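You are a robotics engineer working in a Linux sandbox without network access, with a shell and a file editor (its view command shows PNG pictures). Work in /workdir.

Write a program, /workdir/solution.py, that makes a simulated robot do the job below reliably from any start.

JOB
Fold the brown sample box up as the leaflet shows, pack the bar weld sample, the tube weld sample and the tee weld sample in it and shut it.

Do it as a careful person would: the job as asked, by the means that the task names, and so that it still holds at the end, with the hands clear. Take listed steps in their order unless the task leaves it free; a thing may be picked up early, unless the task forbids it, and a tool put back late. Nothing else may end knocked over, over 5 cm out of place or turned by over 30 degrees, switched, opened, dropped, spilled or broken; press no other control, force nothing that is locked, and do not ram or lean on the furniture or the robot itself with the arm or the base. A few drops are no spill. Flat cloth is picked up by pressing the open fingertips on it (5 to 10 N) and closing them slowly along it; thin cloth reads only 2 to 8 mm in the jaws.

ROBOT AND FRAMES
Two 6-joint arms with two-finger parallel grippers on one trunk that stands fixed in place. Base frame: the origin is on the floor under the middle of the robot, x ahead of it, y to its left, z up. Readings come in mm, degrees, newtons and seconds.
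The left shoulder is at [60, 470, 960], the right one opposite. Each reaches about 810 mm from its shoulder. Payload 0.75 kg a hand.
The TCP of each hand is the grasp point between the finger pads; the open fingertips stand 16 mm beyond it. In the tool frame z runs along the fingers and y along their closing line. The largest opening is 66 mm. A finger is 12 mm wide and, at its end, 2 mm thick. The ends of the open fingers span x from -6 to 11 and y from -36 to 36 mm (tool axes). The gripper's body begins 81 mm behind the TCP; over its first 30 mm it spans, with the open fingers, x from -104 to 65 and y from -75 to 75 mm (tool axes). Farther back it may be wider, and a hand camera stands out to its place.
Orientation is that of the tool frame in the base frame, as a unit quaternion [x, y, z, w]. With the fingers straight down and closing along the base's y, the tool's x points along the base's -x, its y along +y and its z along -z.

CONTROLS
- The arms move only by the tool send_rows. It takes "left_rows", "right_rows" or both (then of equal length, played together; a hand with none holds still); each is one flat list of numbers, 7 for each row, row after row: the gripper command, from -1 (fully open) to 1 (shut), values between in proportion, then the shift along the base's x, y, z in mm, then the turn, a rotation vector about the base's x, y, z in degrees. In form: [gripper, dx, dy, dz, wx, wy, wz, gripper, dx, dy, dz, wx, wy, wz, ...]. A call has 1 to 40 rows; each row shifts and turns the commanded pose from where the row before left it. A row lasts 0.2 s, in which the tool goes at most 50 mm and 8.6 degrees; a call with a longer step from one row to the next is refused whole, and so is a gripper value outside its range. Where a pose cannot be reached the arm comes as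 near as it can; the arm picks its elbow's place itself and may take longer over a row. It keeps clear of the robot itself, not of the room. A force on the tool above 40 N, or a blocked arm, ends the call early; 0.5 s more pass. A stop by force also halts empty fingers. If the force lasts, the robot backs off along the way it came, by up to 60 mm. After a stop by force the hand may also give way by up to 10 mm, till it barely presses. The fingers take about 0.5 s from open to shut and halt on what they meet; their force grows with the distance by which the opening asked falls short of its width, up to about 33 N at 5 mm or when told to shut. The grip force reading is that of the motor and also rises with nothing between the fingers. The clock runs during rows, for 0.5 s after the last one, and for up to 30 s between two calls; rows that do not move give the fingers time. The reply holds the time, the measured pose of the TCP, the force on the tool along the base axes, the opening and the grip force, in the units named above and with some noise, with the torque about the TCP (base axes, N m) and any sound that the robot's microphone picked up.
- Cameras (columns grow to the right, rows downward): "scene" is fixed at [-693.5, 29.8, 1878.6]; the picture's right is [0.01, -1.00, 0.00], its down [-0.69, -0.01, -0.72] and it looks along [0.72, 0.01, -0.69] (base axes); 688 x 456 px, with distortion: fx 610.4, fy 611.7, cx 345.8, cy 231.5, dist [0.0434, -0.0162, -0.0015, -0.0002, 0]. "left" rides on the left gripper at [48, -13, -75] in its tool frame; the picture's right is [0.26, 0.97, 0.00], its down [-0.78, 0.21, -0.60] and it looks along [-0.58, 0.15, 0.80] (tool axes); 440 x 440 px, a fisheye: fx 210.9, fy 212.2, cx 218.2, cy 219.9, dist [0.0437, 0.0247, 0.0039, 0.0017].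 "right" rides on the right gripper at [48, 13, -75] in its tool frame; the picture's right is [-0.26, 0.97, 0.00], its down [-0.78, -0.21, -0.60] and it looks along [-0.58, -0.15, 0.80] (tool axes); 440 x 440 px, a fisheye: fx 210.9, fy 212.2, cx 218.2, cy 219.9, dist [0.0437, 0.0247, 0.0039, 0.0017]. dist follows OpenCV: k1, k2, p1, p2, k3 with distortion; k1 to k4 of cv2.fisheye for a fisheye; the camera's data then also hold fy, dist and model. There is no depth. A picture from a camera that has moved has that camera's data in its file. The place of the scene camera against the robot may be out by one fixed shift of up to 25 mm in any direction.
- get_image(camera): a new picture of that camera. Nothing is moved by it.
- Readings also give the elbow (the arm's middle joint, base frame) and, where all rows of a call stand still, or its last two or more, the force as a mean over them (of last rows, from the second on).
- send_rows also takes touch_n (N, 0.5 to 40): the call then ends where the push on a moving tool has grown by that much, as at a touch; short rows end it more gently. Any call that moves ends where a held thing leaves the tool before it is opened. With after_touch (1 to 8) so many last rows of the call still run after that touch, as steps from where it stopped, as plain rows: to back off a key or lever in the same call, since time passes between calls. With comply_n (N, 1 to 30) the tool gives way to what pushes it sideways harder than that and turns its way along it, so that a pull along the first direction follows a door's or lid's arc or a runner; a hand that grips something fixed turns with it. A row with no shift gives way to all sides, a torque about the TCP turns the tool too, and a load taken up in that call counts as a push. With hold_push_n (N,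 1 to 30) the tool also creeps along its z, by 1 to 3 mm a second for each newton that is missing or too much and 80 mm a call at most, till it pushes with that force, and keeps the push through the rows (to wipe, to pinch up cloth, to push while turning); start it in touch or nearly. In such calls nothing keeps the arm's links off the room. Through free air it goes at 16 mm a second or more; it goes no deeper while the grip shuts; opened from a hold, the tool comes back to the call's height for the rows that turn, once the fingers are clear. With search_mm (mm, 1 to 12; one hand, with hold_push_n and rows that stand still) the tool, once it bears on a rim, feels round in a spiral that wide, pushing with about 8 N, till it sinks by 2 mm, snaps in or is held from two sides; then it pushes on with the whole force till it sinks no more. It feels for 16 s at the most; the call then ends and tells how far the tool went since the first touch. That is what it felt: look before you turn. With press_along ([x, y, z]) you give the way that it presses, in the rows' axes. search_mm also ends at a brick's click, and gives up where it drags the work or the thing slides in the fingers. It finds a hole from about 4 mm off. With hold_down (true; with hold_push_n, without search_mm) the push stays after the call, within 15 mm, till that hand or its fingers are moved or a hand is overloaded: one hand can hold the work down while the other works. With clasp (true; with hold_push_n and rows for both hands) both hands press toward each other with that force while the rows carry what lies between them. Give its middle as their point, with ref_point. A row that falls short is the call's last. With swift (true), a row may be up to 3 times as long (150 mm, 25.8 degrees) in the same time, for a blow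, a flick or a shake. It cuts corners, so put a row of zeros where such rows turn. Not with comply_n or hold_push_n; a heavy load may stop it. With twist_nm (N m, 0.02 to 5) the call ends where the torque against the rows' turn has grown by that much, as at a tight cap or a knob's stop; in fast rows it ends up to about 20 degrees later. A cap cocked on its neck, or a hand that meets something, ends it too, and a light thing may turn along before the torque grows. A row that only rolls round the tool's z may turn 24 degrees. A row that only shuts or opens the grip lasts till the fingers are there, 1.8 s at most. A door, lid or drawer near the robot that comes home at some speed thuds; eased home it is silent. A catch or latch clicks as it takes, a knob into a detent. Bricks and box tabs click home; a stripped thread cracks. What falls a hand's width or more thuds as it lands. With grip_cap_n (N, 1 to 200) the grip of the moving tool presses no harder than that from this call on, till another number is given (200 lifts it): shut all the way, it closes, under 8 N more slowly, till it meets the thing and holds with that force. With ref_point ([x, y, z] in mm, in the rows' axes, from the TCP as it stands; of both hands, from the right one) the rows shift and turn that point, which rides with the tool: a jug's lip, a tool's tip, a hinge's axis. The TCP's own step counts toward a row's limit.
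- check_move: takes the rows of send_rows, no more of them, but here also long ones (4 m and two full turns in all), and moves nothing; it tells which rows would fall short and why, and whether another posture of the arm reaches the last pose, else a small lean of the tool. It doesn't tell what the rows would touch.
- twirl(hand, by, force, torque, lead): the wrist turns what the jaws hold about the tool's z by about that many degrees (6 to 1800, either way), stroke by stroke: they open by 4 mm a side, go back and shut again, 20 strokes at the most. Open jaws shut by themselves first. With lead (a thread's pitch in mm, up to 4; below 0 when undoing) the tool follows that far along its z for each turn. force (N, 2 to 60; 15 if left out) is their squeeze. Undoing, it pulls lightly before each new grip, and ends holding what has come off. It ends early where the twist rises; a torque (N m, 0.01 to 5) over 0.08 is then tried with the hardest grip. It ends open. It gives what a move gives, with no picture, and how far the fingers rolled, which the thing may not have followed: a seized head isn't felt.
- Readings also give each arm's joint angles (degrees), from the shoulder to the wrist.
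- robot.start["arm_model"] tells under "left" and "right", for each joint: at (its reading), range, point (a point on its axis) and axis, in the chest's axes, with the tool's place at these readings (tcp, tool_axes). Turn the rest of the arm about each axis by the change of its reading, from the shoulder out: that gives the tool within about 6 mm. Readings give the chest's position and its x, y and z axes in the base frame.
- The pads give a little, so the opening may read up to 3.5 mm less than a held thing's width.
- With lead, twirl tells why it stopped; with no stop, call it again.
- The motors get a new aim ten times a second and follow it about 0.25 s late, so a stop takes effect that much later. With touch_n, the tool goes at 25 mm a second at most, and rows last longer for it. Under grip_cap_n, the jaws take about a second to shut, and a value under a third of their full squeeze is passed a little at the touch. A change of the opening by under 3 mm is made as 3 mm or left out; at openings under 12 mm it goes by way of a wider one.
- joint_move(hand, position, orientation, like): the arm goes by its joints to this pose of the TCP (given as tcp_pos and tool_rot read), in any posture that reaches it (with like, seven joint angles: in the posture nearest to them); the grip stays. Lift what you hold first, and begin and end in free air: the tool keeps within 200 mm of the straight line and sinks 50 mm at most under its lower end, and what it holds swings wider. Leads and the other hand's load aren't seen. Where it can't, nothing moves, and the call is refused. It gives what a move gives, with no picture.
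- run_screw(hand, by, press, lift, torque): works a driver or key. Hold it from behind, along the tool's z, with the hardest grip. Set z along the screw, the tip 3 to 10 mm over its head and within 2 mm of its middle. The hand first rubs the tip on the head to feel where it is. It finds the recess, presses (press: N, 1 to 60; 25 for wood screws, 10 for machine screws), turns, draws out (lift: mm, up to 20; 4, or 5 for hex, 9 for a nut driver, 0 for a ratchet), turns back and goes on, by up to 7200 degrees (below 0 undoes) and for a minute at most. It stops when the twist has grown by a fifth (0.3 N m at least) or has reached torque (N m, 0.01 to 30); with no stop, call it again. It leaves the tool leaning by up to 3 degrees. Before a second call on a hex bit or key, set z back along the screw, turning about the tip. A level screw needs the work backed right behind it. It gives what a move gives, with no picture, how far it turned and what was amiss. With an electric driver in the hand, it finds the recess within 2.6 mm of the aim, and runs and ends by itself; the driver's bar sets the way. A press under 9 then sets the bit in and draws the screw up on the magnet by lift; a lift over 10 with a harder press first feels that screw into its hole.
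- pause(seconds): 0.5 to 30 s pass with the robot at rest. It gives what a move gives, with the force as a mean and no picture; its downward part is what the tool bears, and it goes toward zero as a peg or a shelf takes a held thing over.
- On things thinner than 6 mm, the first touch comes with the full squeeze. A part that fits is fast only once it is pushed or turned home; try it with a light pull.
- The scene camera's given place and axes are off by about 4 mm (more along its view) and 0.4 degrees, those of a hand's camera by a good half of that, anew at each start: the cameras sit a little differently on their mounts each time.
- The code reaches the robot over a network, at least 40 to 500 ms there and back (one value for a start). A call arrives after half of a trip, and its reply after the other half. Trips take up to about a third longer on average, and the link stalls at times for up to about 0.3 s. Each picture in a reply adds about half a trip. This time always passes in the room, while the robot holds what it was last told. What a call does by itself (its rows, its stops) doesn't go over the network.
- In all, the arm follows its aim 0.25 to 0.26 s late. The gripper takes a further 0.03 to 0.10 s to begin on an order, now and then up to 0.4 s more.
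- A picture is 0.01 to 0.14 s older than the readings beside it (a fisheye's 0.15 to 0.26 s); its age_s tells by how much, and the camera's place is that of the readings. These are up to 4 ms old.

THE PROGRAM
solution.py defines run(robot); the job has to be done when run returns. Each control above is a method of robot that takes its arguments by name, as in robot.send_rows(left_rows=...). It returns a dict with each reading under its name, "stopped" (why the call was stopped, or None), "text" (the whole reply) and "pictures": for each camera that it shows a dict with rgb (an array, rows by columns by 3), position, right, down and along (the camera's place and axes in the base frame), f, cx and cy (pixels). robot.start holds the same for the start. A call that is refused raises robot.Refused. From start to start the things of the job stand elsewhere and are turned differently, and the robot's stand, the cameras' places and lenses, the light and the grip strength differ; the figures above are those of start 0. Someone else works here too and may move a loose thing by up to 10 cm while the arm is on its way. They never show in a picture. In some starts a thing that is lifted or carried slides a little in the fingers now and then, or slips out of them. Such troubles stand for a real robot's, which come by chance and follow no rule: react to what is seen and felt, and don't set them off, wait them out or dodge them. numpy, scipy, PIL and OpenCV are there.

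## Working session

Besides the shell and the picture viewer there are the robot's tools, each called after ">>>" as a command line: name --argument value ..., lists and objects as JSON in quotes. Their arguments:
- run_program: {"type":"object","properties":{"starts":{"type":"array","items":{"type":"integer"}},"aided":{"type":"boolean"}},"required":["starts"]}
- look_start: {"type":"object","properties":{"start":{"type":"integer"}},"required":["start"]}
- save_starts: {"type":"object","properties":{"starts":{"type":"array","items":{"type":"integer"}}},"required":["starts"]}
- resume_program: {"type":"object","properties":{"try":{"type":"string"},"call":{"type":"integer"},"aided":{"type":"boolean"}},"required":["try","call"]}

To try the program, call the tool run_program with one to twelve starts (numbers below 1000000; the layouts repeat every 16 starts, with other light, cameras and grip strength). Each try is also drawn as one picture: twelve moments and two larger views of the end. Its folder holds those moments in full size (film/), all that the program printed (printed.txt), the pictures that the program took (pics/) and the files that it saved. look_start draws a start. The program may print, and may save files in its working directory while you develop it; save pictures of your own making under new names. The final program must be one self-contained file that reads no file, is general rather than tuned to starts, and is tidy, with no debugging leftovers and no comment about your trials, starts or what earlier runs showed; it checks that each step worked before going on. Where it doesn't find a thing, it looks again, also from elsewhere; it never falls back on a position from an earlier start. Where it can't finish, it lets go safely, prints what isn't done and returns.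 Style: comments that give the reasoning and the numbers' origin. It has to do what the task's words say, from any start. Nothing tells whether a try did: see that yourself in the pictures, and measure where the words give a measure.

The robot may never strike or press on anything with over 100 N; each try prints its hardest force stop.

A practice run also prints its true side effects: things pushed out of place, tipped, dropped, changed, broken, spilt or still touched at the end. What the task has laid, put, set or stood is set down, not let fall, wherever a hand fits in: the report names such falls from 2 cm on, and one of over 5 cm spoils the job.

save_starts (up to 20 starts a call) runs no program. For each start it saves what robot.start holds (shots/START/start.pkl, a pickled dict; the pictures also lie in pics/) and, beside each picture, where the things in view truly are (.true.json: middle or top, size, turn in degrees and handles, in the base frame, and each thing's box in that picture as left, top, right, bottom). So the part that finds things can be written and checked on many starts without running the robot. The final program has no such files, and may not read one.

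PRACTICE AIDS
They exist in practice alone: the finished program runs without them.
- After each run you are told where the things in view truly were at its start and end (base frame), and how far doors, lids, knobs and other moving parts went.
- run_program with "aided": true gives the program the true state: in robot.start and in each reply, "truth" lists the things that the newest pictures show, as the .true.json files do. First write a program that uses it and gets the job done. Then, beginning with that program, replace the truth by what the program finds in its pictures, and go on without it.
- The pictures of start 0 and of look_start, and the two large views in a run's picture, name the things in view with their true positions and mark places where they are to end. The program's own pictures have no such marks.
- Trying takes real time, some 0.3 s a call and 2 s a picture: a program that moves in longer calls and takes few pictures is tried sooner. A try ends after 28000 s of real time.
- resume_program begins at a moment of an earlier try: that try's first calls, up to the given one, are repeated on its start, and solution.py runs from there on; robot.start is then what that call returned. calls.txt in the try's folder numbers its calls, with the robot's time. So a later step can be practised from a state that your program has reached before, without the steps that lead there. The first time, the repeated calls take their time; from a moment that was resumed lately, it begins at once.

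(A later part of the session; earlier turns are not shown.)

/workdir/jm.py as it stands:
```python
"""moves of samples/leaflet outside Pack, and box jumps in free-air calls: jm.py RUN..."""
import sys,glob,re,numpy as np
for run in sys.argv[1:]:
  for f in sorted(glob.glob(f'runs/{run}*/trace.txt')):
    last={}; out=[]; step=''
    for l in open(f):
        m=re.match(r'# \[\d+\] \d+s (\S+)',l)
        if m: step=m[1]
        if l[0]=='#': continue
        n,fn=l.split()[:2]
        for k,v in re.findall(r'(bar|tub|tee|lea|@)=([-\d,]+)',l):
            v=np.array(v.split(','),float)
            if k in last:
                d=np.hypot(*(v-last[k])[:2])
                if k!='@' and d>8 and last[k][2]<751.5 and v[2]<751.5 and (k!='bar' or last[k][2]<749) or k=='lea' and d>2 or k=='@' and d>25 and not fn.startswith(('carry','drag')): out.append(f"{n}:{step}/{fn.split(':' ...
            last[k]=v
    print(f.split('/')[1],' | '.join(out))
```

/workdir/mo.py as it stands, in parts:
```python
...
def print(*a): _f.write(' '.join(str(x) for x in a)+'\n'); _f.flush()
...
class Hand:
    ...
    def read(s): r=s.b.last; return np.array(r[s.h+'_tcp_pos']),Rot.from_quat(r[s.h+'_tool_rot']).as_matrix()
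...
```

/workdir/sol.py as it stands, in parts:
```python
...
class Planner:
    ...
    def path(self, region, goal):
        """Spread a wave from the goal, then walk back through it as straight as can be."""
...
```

```bash
cd /workdir; for s in 5 7 8; do echo == $s; ./o 061_start$s trace | sed -n '/Shut#1\|S#1/,$p' | grep -v "travel\|view_of" | cut -c1-200 | head -32; done
```

```text
== 5
# [549] 1088s Shut#1
#  hands [('l', '-35,82,0', 1), ('r', '50,-82,0', 1)] 11
551 come:1232 r e-2,-1,-1 F-5,-8,6 g0.0 
552 trim:344 r e0,0,-2 F-4,-7,6 g0.0 
553 trim:344 r e2,-0,0 F-3,-3,-1 g0.0 
554 swing_and_tuck:1784 r e1,-1,0 F-5,-7,26 g0.0 rfe=91 @=387,110,-10
556 come:1232 l e1,1,2 F2,1,4 g65.7 
557 trim:344 l e0,-1,-0 F3,1,4 g65.7 
558 swing_and_tuck:1787 l e0,2,-2 F-12,18,2 g66.0 lid=62
559 swing_and_tuck:1789 l e1,-11,13 F1,-4,12 g58.1 lid=76 flap=55 bar=436,105,751,81 tee=390,110,753,-100
560 swing_and_tuck:1791 l e1,1,0 F11,-12,-2 g60.4 lid=83 flap=32 lw=88 @=392,121,-13 bar=440,112,751,77 tub=348,131,753,77 tee=394,120,753,-103
561 swing_and_tuck:1792 r e3,1,-0 F4,6,-8 g0.0 @=392,123,-12 bar=440,115,751,79 tub=348,132,753,78 tee=395,122,753,-102
563 act:1771 l e-1,4,4 F5,-4,14 g66.0 lid=89 flap=3
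564 act:1772 tee=395,122,753,-102
565 act:1773 l e2,3,-3 F-1,2,-7 g66.0 lid=67 flap=22
566 act:1774 
#   look 568 @392,123,-12 e-4,-2,0 bw=50(-1) lid=52(+1)
#   look 570 @392,123,-12 e-4,-1,-0 bw=50(+0) lid=52(-1)
# [570] 1146s Shut#2
#  hands [('l', '-35,82,0', 1), ('r', '50,-82,0', 1)] 26
# ! 570 Stopped: the lid has sprung open, and its wings would now jam on the ears. Not done: shut the lid.
# end 571 1150s cpu40 ls=89 rfe=90 fw=89 bw=50 lfe=90 wt=88 lbe=86 iw=91 rs=89 rbe=86 lid=52 rw=87 flap=23 lw=88
== 7
# [551] 1092s Shut#1
#   move l 418,52,-31 > 418,127,-23
553 regain_command:245 
555 confirm:2120 pic91 
#  confirm @419,45,-32 e-5,7,1 bw=38(-1) lid=-1(+2)
556 come:1232 l e1,0,0 F1,-0,3 g25.9 
557 grip:1244 l e1,1,-0 F-1,-0,4 g1.9 @=420,44,-32
558 carry:1281 l e1,-3,0 F9,-2,-5 g1.9 @=417,114,-25 bar=370,124,751,65 tub=418,121,753,63 tee=457,96,753,-116
559 let_go:1254 l e-2,-2,-0 F5,-1,-6 g19.6 
560 let_go:1255 l e-1,-3,-3 F-1,-0,-5 g19.6 
#   look 562 @417,114,-25 e-6,7,1 bw=38(-1) lid=-1(+1)
#  hands [('l', '-35,82,0', 1), ('r', '50,-82,0', 1)] 32
564 come:1232 r e-2,-2,-1 F-2,-9,5 g0.0 
565 trim:344 r e-2,0,-1 F-5,-8,5 g0.0 
566 trim:344 r e1,0,-0 F-1,-4,1 g0.0 
567 swing_and_tuck:1784 r e2,0,2 F-4,-14,30 g0.0 wt=86
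569 come:1232 l e0,0,-1 F1,1,4 g65.9 
570 swing_and_tuck:1787 l e1,2,1 F-11,9,3 g65.9 lw=88 lid=61 flap=65
571 swing_and_tuck:1789 l e1,-12,12 F-1,-3,13 g59.2 lid=76 flap=53 @=418,115,-25 tub=419,122,753,63 tee=458,97,753,-116
572 swing_and_tuck:1791 l e1,-1,3 F10,-7,-1 g60.3 lid=85 flap=-14 rw=88 @=420,117,-26 bar=373,128,751,64 tub=421,124,753,62 tee=460,98,753,-117
573 swing_and_tuck:1792 r e2,2,-2 F3,7,-7 g0.0 flap=-6 @=420,116,-27 bar=373,127,751,64 tub=421,123,753,61 tee=460,97,753,-117
575 act:1771 l e-2,1,1 F5,-3,11 g65.9 lid=93 flap=-30
576 act:1772 flap=-32
577 act:1773 l e1,1,-5 F0,0,-6 g65.9 lid=67 flap=-6
578 act:1774 
#   look 580 @420,116,-27 e-6,7,1 bw=51(-1) lid=56(+0)
#   look 582 @420,116,-27 e-5,6,1 bw=51(-1) lid=56(+0)
# [582] 1179s Shut#2
#  hands [('l', '-35,82,0', 1), ('r', '50,-82,0', 1)] 26
# ! 582 Stopped: the lid has sprung open, and its wings would now jam on the ears. Not done: shut the lid.
# end 583 1183s cpu37 lbe=87 ls=90 bw=51 lw=88 lfe=90 iw=93 lid=56 wt=86 fw=89 rbe=86 rs=89 rfe=90 flap=-5 rw=86
== 8
# [519] 1035s Shut#1
#   move l 440,65,-31 > 425,125,-24
522 confirm:2120 pic92 
#  confirm @445,65,-31 e-3,1,-0 bw=36(-0) lid=-1(+0)
523 come:1232 l e-1,1,-1 F1,-2,2 g25.9 
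524 trim:344 l e-3,1,-3 F-9,1,3 g25.9 
525 trim:344 l e-0,1,-1 F-4,1,-2 g25.9 
526 grip:1244 l e-0,1,-1 F-5,1,0 g1.8 
527 carry:1281 l e2,-1,-1 F10,-1,0 g1.8 @=426,119,-25 bar=379,126,751,65 tub=470,101,753,65 tee=429,118,753,-114
528 let_go:1254 l e-1,-0,-1 F5,-1,-5 g19.6 
529 let_go:1255 l e1,-1,-3 F1,-0,-6 g19.6 
#   look 531 @426,119,-25 e-2,3,0 bw=36(-1) lid=-1(+0)
#  hands [('l', '-35,82,0', 1), ('r', '50,-82,0', 1)] 35
533 come:1232 r e0,-1,-1 F-3,-9,5 g0.0 
534 swing_and_tuck:1784 r e1,-3,0 F-2,-8,25 g0.0 
536 come:1232 l e-1,-0,-1 F1,-0,3 g65.5 tub=470,102,753,65
537 trim:344 l e-1,-0,-2 F-7,-1,1 g65.5 
538 trim:344 l e-0,0,-2 F5,3,-4 g65.5 
539 swing_and_tuck:1787 l e1,2,1 F-12,9,2 g65.7 lw=88 lid=61 @=426,119,-24
540 swing_and_tuck:1789 l e1,-13,11 F0,-4,12 g58.0 lid=76 flap=53 @=427,119,-25
541 swing_and_tuck:1791 l e1,0,-0 F11,-7,-3 g59.8 lid=83 flap=25 rw=88 @=432,132,-26 bar=384,140,751,64 tub=475,113,753,64 tee=434,131,753,-115
542 swing_and_tuck:1792 r e0,1,-1 F2,9,-7 g0.0 @=432,133,-25 tub=475,114,753,64
544 act:1771 l e-2,2,3 F2,-1,14 g63.9 lid=88 flap=5
545 act:1772 
546 act:1773 l e1,0,-1 F0,-1,-5 g64.0 lid=66 flap=24
547 act:1774 
#   look 549 @432,133,-25 e-1,3,-0 bw=50(-2) lid=52(+2)
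#   look 551 @432,133,-25 e-2,3,-1 bw=50(-1) lid=52(+2)
# [551] 1122s Shut#2
#  hands [('l', '-35,82,0', 1), ('r', '50,-82,0', 1)] 33
# ! 551 Stopped: the lid has sprung open, and its wings would now jam on the ears. Not done: shut the lid.
# end 552 1125s cpu36 ls=90 lfe=90 fw=89 lbe=87 wt=85 iw=94 bw=50 rs=89 rfe=90 lw=88 rbe=86 lid=52 flap=25 rw=88
```

```bash
cd /workdir; ./o 061_start0 | cut -c1-190 | awk 'NR<=2 || /Pack|Latch|!|move|Bend/' | head -60; python3 jm.py 061_start0 2>&1 | head -30; cat src/3_box.py | head -75
```

```text
== 061_start0
survey 39 @283,299,-118 e-2,-3,1 rs=0(+0) h742.4 -0.1,-0.0,-0.0,1.9,0.9,-0.9 0.6,-0.0,-0.1,0.4,-1.9,-1.7 ['373,27,143,71,35', '579,-127,-152,85,23', '564,20,142,68,26'] ['bar558,15,141', 'tu
  move l 281,302,-117 > 341,272,-117
  move l 343,276,-119 > 343,171,-156
  move l 344,168,-155 > 329,168,-163
  move l 320,166,-163 > 395,181,-178
  move l 393,179,-177 > 348,119,-170
  move l 393,179,-177 > 408,134,-155
! 246 To fold up the inner wall: the box is not where it was seen; looking again.
  move l 357,169,-182 > 372,154,-159
[294] 563s Latch#1
  move r 380,144,-160 > 500,-81,-153
  move l 380,144,-160 > 395,69,5
  move l 389,64,3 > 449,-11,-4
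  move l 450,-18,-6 > 405,-3,16
[461] 904s BendBack#1
  move l 399,-24,15 > 399,21,-37
[485] 957s Pack#1
[504] 985s Pack#2
[526] 1017s Pack#3
[548] 1047s Pack#4
[570] 1077s Pack#5
[592] 1109s Pack#6
[614] 1138s Pack#7
[636] 1168s Pack#8
[658] 1200s Pack#9
[680] 1230s Pack#10
[702] 1260s Pack#11
[724] 1292s Pack#12
[746] 1321s Pack#13
[768] 1351s Pack#14
! 790 Stopped: it did not work in 14 tries. Not done: pack the three weld samples; shut the lid.
061_start0 85:ls#1/carry bar272 | 85:ls#1/carry tee86 | 86:ls#1/let_go bar512 | 109:ls#2/carry tee32 | 110:ls#2/let_go tee171 | 241:iw#2/slide_sample @36 | 479:BendBack#1/act @75 | 481:BendBack#1/act @66

# ----------------------------------------------------------------- the box

CARD = 3.0  # thickness; the hinges lie in its middle

# Panels of the flat blank, measured in pictures of it: name, parent, a point of
# the hinge, the way the panel extends from there, and its outline.  An angle is
# positive when the panel has been folded up and inward.
Panel = namedtuple("Panel", "name parent hinge outward outline")


def centred(name, parent, hinge_y, outward, right_half):
    half = np.array(right_half, float)
    return [Panel(name, parent, vec(0, hinge_y, CARD / 2), outward,
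                  np.r_[half, half[::-1] * (-1, 1)])]


def paired(name, parent, hinge, outward, right_outline):
    outline = np.array(right_outline, float)
    return [Panel(f"{side} {name}", parent.format(side), vec(*hinge, CARD / 2) * (sign, 1, 1),
                  outward * (sign, 1, 1), (outline * (sign, 1))[::sign])
            for side, sign in (("right", 1), ("left", -1))]


PANELS = (
    centred("floor", None, 0, Y, [(91.5, 81.5), (91.5, -81.5)])
    + paired("side", "floor", (91.5, 0), X, [(91.5, 78.3), (140, 78.3), (140, -78.3), (91.5, -78.3)])
    + paired("front ear", "{} side", (116, -78.3), -Y,
             [(94, -78.3), (138.5, -78.3), (137.7, -118), (129.5, -138.8), (94, -138.8)])
    + paired("back ear", "{} side", (116, 78.3), Y,
             [(94, 133.5), (129, 133.5), (137.7, 113), (138.5, 78.3), (94, 78.3)])
    + centred("front wall", "floor", -81.5, -Y, [(92, -81.5), (92, -129.6)])
    + centred("wall top", "front wall", -129.6, -Y, [(90, -129.6), (90, -136.5)])
    + centred("inner wall", "wall top", -136.5, -Y,
              [(87.5, -136.5), (87.5, -183), (69, -183), (67, -186), (35, -186), (33, -183)])
    + centred("back wall", "floor", 81.5, Y, [(92, 129.7), (92, 81.5)])
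    + centred("lid", "back wall", 129.7, Y, [(87, 282), (87, 129.7)])
    + paired("wing", "lid", (87, 219), X,
             [(87, 276.5), (127, 260.5), (127, 179), (113.5, 154), (98.7, 138.2), (87, 133.5)])
    + centred("flap", "lid", 282, Y, [(72, 322.5), (82, 284)]))
PANEL = {panel.name: panel for panel in PANELS}
INDEX = {panel.name: index for index, panel in enumerate(PANELS)}
HINGES = [panel.name for panel in PANELS[1:]]
WIDTH = {panel.name: ((panel.outline - panel.hinge[:2]) @ panel.outward[:2]).max() for panel in PANELS}
CHART_ORIGIN = vec(-160, -200)


def lineage(name):
    return lineage(PANEL[name].parent) + [name] if name else []


def chart_blank():
    """Which panel lies at each square mm of the flat blank; -1 for none."""
    chart = np.zeros((540, 320), np.uint8)
    for index, panel in enumerate(PANELS):
        cv2.fillPoly(chart, [np.round(panel.outline - CHART_ORIGIN).astype(np.int32)], index + 1)
    return chart.astype(int) - 1


def mark_edges(spacing, inset):
    """Points along the panels' outlines, with their outward normals and panels."""
    points, normals, owners = [], [], []
    for index, panel in enumerate(PANELS):
        for a, b in zip(panel.outline, np.roll(panel.outline, -1, 0)):
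            length, along = norm(b - a), unit(b - a)
            if length > 12:
                for s in np.linspace(inset, length - inset, int(length / spacing) + 2):
                    points.append((*(a + along * s), CARD / 2))
                    normals.append((-along[1], along[0], 0))
                    owners.append(index)
    return np.array(points), np.array(normals), np.array(owners)


def mark_faces():
    """Points about 40 mm apart that stand for the whole card in collision checks."""
```

View /workdir/runs/061_start0/film.png

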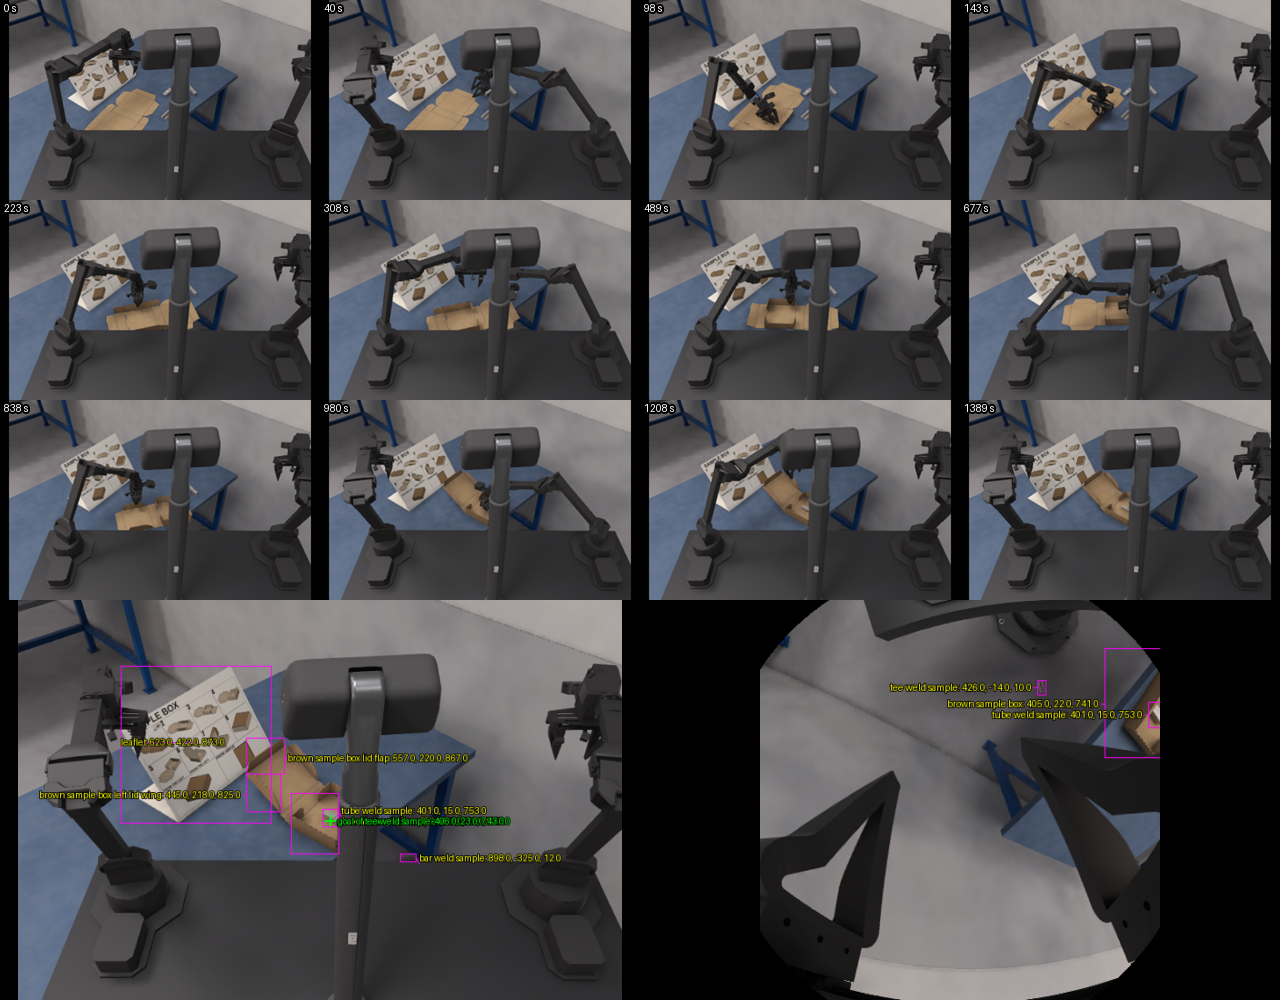

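```bash
cd /workdir; ./o 061_start0 trace | awk '$1>=72 && $1<=112 || /^#/' | sed -n '/rs#2/,/ls#3\|lbe#1/p' | cut -c1-210 | grep -v "trim\|pinch" | head -50; ./o 061_start0 | sed -n 2p
```

```text
# [63] 105s rs#2
#  hands [('l', '92,25,0', -1)] 13
#  confirm @344,274,-119 e-2,-1,0 rs=23(+2)
72 overbend:1501 l e3,4,4 F2,-5,18 g4.1 rbe=-10 rs=142 rfe=-12
73 overbend:1502 rbe=-21 rs=146 rfe=-22
74 overbend:1503 l e0,1,0 F-3,-9,5 g2.6 rbe=-7 rs=89 rfe=-8 @=343,273,-119
75 let_go:1254 l e1,1,0 F1,2,-0 g20.2 rs=87 @=344,273,-119
76 let_go:1255 l e-0,1,-1 F-2,-1,-5 g20.2 
77 travel:2027 l e-1,-2,-3 F-0,-1,-6 g66.0 
78 view_of:2087 pic21 
#   look 78 @344,273,-119 e-2,-2,0 rs=87(+1)
# [78] 135s ls#1
#   move l 343,276,-119 > 343,171,-156
79 travel:2027 l e0,1,-1 F0,3,4 g26.0 
80 confirm:2120 pic22 
#  confirm @344,273,-119 e-2,-2,0 ls=0(-0)
81 come:1232 l e2,0,-0 F2,2,3 g26.0 
84 grip:1244 l e-1,-2,-2 F2,2,-1 g1.9 @=344,274,-119
85 carry:1281 l e-5,4,-1 F6,9,0 g1.9 @=349,169,-157 bar=400,-206,138,13 tee=289,-3,750,-94
86 let_go:1254 l e-3,-0,-1 F-2,9,-4 g19.7 heard: thud, thud, thud rs=85 bar=898,-325,12,-83
87 let_go:1255 l e-3,-2,-5 F-0,-2,-5 g19.7 
88 travel:2027 l e-0,2,-2 F3,-6,-2 g66.0 
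89 view_of:2087 pic23 
#   look 89 @349,169,-157 e0,-1,1 ls=0(-0)
#  hands [('l', '-92,0,0', 1)] 65
90 travel:2027 l e2,2,-0 F-6,12,-2 g60.9 
91 confirm:2120 pic24 
#  confirm @349,169,-157 e-1,-3,1 ls=0(-1)
92 come:1232 l e1,1,1 F-0,2,4 g60.9 
97 roll:1420 l e4,-1,-1 F-8,5,15 g50.5 ls=25 @=346,167,-156 tee=288,-4,750,-93
98 roll:1420 l e-0,-0,-3 F-3,-0,19 g44.7 ls=50
103 travel:2027 l e0,-1,-2 F-1,0,-5 g66.0 
104 view_of:2087 pic25 
#   look 104 @345,166,-156 e-1,-2,1 ls=26(-1)
# [104] 183s ls#2
#   move l 344,168,-155 > 329,168,-163
105 travel:2027 l e-2,-0,0 F-0,2,3 g25.8 
106 confirm:2120 pic26 
#  confirm @345,166,-156 e-1,-3,1 ls=26(+0)
107 come:1232 l e-0,1,-1 F0,3,4 g25.8 
108 grip:1244 l e-1,0,-2 F1,-2,5 g1.9 @=346,166,-156
109 carry:1281 l e-1,3,3 F-1,7,-4 g1.9 @=331,163,-163t1 tee=256,-6,740,-91
110 let_go:1254 l e-1,2,3 F0,-3,1 g19.6 heard: thud @=330,163,-163 tee=427,-18,16,-178
111 let_go:1255 l e-0,-1,-3 F0,-3,-6 g19.6 tee=426,-14,10,-173
112 travel:2027 l e1,1,-0 F1,-2,-5 g65.6 
#   look 113 @330,163,-163 e-0,-2,-0 ls=26(-0)
#  hands [('l', '-92,0,0', 1)] 19
#  confirm @330,163,-163 e-1,-2,-0 ls=26(+0)
#   look 128 @324,166,-164 e-0,-3,0 ls=85(+1)
# [128] 228s lbe#1
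survey 39 @283,299,-118 e-2,-3,1 rs=0(+0) h742.4 -0.1,-0.0,-0.0,1.9,0.9,-0.9 0.6,-0.0,-0.1,0.4,-1.9,-1.7 ['373,27,143,71,35', '579,-127,-152,85,23', '564,20,142,68,26'] ['bar558,15,141', 'tub570,-138,-153', 'tee372,21,-37']
```

```bash
cd /workdir; ./o 061_start3 | cut -c1-200 | tail -22;  ./o 061_start3 trace | sed -n '/iw#2/,$p' | cut -c1-200 | head -24; cat src/2_arm.py
```

```text
  look 201 @343,219,8 e-8,1,0 rfe=-6(-1)
  look 220 @342,216,8 e-7,2,0 rfe=86(-1)
[220] 418s iw#1
  look 236 @341,226,7 e-8,1,1 iw=20(+5)
[236] 447s iw#2
  move l 333,226,8 > 348,31,158
  241 stopped in row 32 (left hand): the arm was blocked; the commanded pose is now th
! 241 To fold up the inner wall: stopped in row 32 (left hand): the arm was blocked; the commanded pose is now the measured one; looking again.
  unexplained 246 (55,)
  unexplained 246 (150,)
  unexplained 248 (55,)
  unexplained 248 (150,)
  unexplained 251 (55,)
  unexplained 251 (150,)
  unexplained 253 (55,)
  unexplained 253 (150,)
  unexplained 255 (55,)
  unexplained 255 (150,)
  unexplained 257 (55,)
  unexplained 257 (150,)
! 257 Stopped: the box is not to be recognised. Not done: fold up the inner wall; fold up the front wall; roll the inner wall over and latch it; fold up the left wing; fold up the right wing; fold up 
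end 258 511s cpu18 lfe=83 rbe=84 rs=83 ls=83 rw=0 iw=20 bw=2 wt=-1 fw=1 rfe=85 lbe=84 lid=2 flap=0 lw=0
# [236] 447s iw#2
#   move l 333,226,8 > 348,31,158
237 travel:2027 l e-0,-0,-0 F-9,7,2 g26.1 
238 confirm:2120 pic48 
#  confirm @341,226,7 e-7,2,1 iw=20(-0)
239 come:1232 l e0,-0,1 F1,-1,4 g26.1 
240 grip:1244 l e-0,0,0 F-3,4,4 g1.7 @=340,227,7
241 carry:1281 l e141,92,13 F7,8,5 g10.2 stopped in row 32 (left hand): the arm was blocked; the commanded pose is now th rs=87 bw=6 @=382,126,93t7
# ! 241 To fold up the inner wall: stopped in row 32 (left hand): the arm was blocked; the commanded pose is now the measured one; looking again.
242 withdraw:2050 l e-11,-12,0 F-4,6,0 g27.7 lfe=83 rs=83 bw=2 @=418,108,121t3 tub=550,254,750,33
243 withdraw:2051 l e-10,-15,2 F-0,0,-5 g27.7 
244 regain_command:245 
245 travel:2027 l e0,0,-0 F6,1,-1 g65.7 
246 view_of:2087 pic49 
#   unexplained 246 (55,)
#   unexplained 246 (150,)
247 travel:2027 l e0,1,-1 F0,1,-4 g65.7 
248 view_of:2087 pic50 
#   unexplained 248 (55,)
#   unexplained 248 (150,)
249 travel:2027 l e-16,-10,1 F-8,3,-3 g65.7 
250 travel:2027 l e-0,0,-1 F-8,1,-2 g65.7 
251 view_of:2087 pic51 
#   unexplained 251 (55,)

# -------------------------------------------------------------------- arms

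OPEN = 66
PAD_GIVE = 1.5   # by which a moderate grip reads less than the thing's width
FULL_GRIP = 200  # as grip_cap_n, this lifts the cap

# Where the fingertips are to be, their opening, and the force they are to exert.
Pose = namedtuple("Pose", "tip tool gap push", defaults=(OPEN, NO_FORCE))

# The joints are springs with friction.  Fitted to commands and readings, in
# degrees: the lag from friction, its growth and the sag per N m of the arm's
# own weight, and the give per N m of a push.
LAG = vec(0.28, 0, 0.15, 0.22, 0.05, 0.3)
LAG_PER_NM = vec(0, 0.09, 0.06, 0, 0.1, 0)
SAG_PER_NM = vec(0, 0.14, 0.17, 0, 0.06, 0)
GIVE_PER_NM = vec(0.72, 0.24, 0.26, 1.15, 1.04, 2.9)


def own_weight(tool, axes, places):
    """Torque in N m that the links (about 0.8 kg each) put on each joint."""
    shoulder, _, elbow, wrist = places[:4]
    links = ((2, shoulder + 0.68 * (elbow - shoulder), 0.8), (3, (elbow + wrist) / 2, 0.85),
             (6, wrist + tool @ vec(-10, 0, 100), 0.8))
    torque = np.zeros(6)
    for carriers, centre, mass in links:
        lever = np.cross(axes[:carriers], centre - places[:carriers])
        torque[:carriers] -= lever[:, 2] * 9.81e-3 * mass
    return torque


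class Link:
    """The robot's calls, with the latest readings and a count of clicks heard."""

    def __init__(self, robot):
        self.robot, self.readings, self.clicks, self.arms = robot, robot.start, 0, []

    def move(self, name, **arguments):
        try:
            self.readings = getattr(self.robot, name)(**arguments)
        except self.robot.Refused as refusal:
            raise Setback(f"{name} was refused: {refusal}") from None
        for line in self.readings["text"].splitlines():
            if line.startswith("heard"):
                self.clicks += line.count("click")
        return self.readings

    def wait(self, seconds):
        self.move("pause", seconds=seconds)


class Arm:
    """One arm, moved in true coordinates.

    The force readings are mostly friction, so pushes are not felt for: each
    joint is told to go as far past its aim as the push will bend it back.
    """

    def __init__(self, link, side):
        self.link, self.side = link, side
        link.arms.append(self)
        self.offsets = np.zeros(6)  # true less read joint angles; the tracker sets them
        self.lead = np.zeros(6)     # the way each joint last moved, -1 to 1
        self.bias = np.zeros(6)     # what trim() has added to the commands
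        self.rise = 0               # mm by which the bench feels higher than it looks
        self.gap, self.push, self.cap = OPEN, NO_FORCE, FULL_GRIP
        self.lose_command()

    def reading(self):
        tool = Rotation.from_quat(self.link.readings[self.side + "_tool_rot"]).as_matrix()
        return vec(*self.link.readings[self.side + "_tcp_pos"]), tool

    def joints(self):
        tcp, tool = self.reading()
        return inverse(self.side, tcp + tool @ TIP, tool) + self.offsets

    def opening(self):
        return self.link.readings[self.side + "_finger_gap"]

    def force(self):
        return norm(vec(*self.link.readings[self.side + "_wrist_force"]))

    def aimed(self):
        return Pose(*forward(self.side, self.aim)[:2], self.gap, self.push)

    def error(self):
        return forward(self.side, self.joints())[0] - self.aimed().tip

    def lose_command(self):
        """Rows add up from the commanded pose, which is now only roughly known."""
        self.command, self.aim, self.adrift = self.reading(), self.joints(), True
        self.push = NO_FORCE

    def regain_command(self):
        """A joint move, to be made in free air, sets the commanded pose outright."""
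        if self.adrift:
            tcp, tool = self.reading()
            self.link.move("joint_move", hand=self.side, position=tcp.tolist(),
                           orientation=Rotation.from_matrix(tool).as_quat().tolist(),
                           like=list(self.link.readings[self.side + "_joint angles"]))
            self.command, self.aim, self.adrift = (tcp, tool), self.joints(), False

    def order(self, q, firm=False):
        """The opening and TCP pose to command so that the joints truly come to q."""
        tip, tool, axes, places = forward(self.side, q)
        weight = own_weight(tool, axes, places)
        bend = np.cross(axes, tip - places) @ self.push / 1000 * GIVE_PER_NM
        # Friction opposes the last motion, or the push when that is meant to be firm.
        self.lead = np.clip(10 * bend if firm else self.lead + 10 * (q - self.aim), -1, 1)
        self.aim = q
        told = (q - self.offsets + self.bias + bend - SAG_PER_NM * weight
                + self.lead * (LAG + LAG_PER_NM * abs(weight)))
        tip, tool = forward(self.side, told)[:2]
        return self.gap, tip - tool @ TIP, tool

    def trace(self, poses, pace=25, least=1, firm=False):
        """Orders along straight lines: pace mm and 6 degrees a row, least rows a pose."""
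        orders = []
        for pose in poses:
            start = self.aimed()
            swing = rotation_vector(pose.tool @ start.tool.T)
            gap = start.gap or self.opening()
            for t in steps(max(least, norm(pose.tip - start.tip) / pace, norm(swing) / 6)):
                q = inverse(self.side, start.tip + (pose.tip - start.tip) * t,
                            turn_by(swing * t) @ start.tool)
                if joint_margin(q) < -20 or abs(q - self.aim).max() > 60:
                    self.lose_command()
                    raise Setback(f"the {self.side} arm would fall short")
                self.gap = pose.gap and gap + (pose.gap - gap) * t
                self.push = start.push + (pose.push - start.push) * t
                orders.append(self.order(q, firm))
        return orders

    def sweep(self, path):
        """Orders that run evenly by the joints through a list of joint angles."""
        orders = []
        for goal in path:
            start = self.aim
            marks = [forward(self.side, start + (goal - start) * t) for t in np.linspace(0, 1, 7)]
            rows = 6 * max(max(norm(b[0] - a[0]) / 45, norm(rotation_vector(b[1] @ a[1].T)) / 7.8)
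                           for a, b in zip(marks, marks[1:]))
            orders += [self.order(start + (goal - start) * t) for t in steps(rows)]
        return orders

    def rows(self, orders):
        """Rows for as many orders as fit in a call, and the order behind each row."""
        (tcp, tool), rows, owners = self.command, [], []
        for index, (gap, next_tcp, next_tool) in enumerate(orders):
            shift, swing = next_tcp - tcp, rotation_vector(next_tool @ tool.T)
            count = len(steps(max(norm(shift) / 49, norm(swing) / 8.5)))
            if len(owners) + count > 40:
                break
            rows += [1 - 2 * np.clip(gap / OPEN, 0, 1), *shift / count, *swing / count] * count
            owners += [index] * count
            tcp, tool = next_tcp, next_tool
        return [float(value) for value in rows], owners

    def send(self, orders, rest=0, cap=None):
        """Play orders, then stand still for rest rows; cap limits the squeeze."""
        orders = orders + orders[-1:] * rest
        options = {} if cap in (None, self.cap) else {"grip_cap_n": cap}
        self.cap = cap or self.cap
        restarts = 0
        while orders:
            rows, owners = self.rows(orders)
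            reply = self.link.move("send_rows", **{self.side + "_rows": rows}, **options)
            options, stopped = {}, reply["stopped"]
            # Any stop sets both hands' commanded poses to the measured ones.
            if stopped and "left the tool" in stopped and restarts < 3:
                # Card that rolls or slides between the jaws counts as lost; go on.
                row = re.search(r"row (\d+)", stopped)
                orders = orders[owners[min(int(row[1]), len(owners)) - 1] if row else owners[-1]:]
                restarts += 1
                for arm in self.link.arms:
                    arm.command, arm.adrift = arm.reading(), True
                    if arm is not self:
                        arm.send([arm.order(arm.aim)])
            elif stopped or "out of reach" in reply["text"]:
                for arm in self.link.arms if stopped else [self]:
                    arm.lose_command()
                raise Setback(stopped or f"the {self.side} arm fell short")
            else:
                self.command, orders = orders[owners[-1]][1:], orders[owners[-1] + 1:]

    def play(self, *poses, pace=25, least=1, firm=False, rest=0, cap=None):
        self.send(self.trace(poses, pace, least, firm), rest, cap)

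    def trim(self, tolerance=1.5):
        """In free air, take out what the readings show to be left of the error."""
        for _ in range(2):
            if norm(self.error()) < tolerance:
                break
            # A joint that fell short is told to go further; one that overshot only has to turn back.
            error = self.aim - self.joints()
            self.bias = self.bias + 0.8 * error * (error * self.lead > 0)
            self.lead = np.clip(self.lead + 8 * error, -1, 1)
            self.send([self.order(self.aim)], rest=1)
```

```bash
cd /workdir; cat pv.py | head -20; python3 pv.py 061_start3 48 49 51 53; cat > /tmp/t3.py <<'E'
import sys; sys.path.insert(0,'/workdir')
from st import *
print(open('/workdir/st.py').read())
E
python3 /tmp/t3.py; grep -n "241" runs/061_start3/calls.txt | head -3
```

```text
"""view harness pictures with the tracker's state before them: pv.py RUN idx..."""
from tv import *
def get(run):
    return pickle.load(open((glob.glob(f'/workdir/runs/{run}/pics.pkl')+glob.glob(f'/workdir/runs/{run}*/pics.pkl'))[0],'rb'))
def item(mounts,pics,i):
    n,cam,p,T,tr=pics[i]; t=Tracker(); t.__dict__.update(pickle.loads(tr)); v=View(cam,p,mounts[cam]); v.rgb=p['rgb']; return t.corrected(v),t,T
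def tstate(t,T):
    s=t.mean.copy(); b=T['box']; s[PLACE]=*b['centre'][:2],b['yaw']
    for n in HINGES:
        if n in T and 'now' in T[n]: s[SLOT[n]]=T[n]['now']
    return s
if __name__=='__main__':
    m,pics=get(sys.argv[1]); tiles=[]
    for i in sys.argv[2:]:
        v,t,T=item(m,pics,int(i)); after=item(m,pics,int(i)+1)[1] if int(i)+1<len(pics) else t
        tiles.append(draw(after.corrected(v),after.shape()))
    save(tiles,min(3,len(tiles)))
"""load a saved harness state into a fake job (dev)"""
from fk import *
def load_state(run,n):
    S=pickle.load(open(f'/workdir/runs/{run}/states.pkl','rb')); st=S[n]; rb=Fake(0); rb.start=st['start']; rb.r={**st['readings'],'text':'','stopped':None}; job=Job(rb)
    job.tracker.__dict__.update(pickle.loads(st['tracker'])); b=job.bench=Bench.__new__(Bench); b.tracker=job.tracker; b.inside,b.standing=(x.astype('f4') for x in st['bench'][:2]); b.set_samples([Sample(*x) for x in st['bench'][2]])
    for h,d in pickle.loads(st['arms']).items(): job.arms[h].__dict__.update(d)
    job.link.readings=rb.r; job.busy=st['busy']; job.steps=job.steps[-st['left']:]; job.steps[0].__dict__.update(st['step']); return job

241:241 461.7 s send_rows
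```

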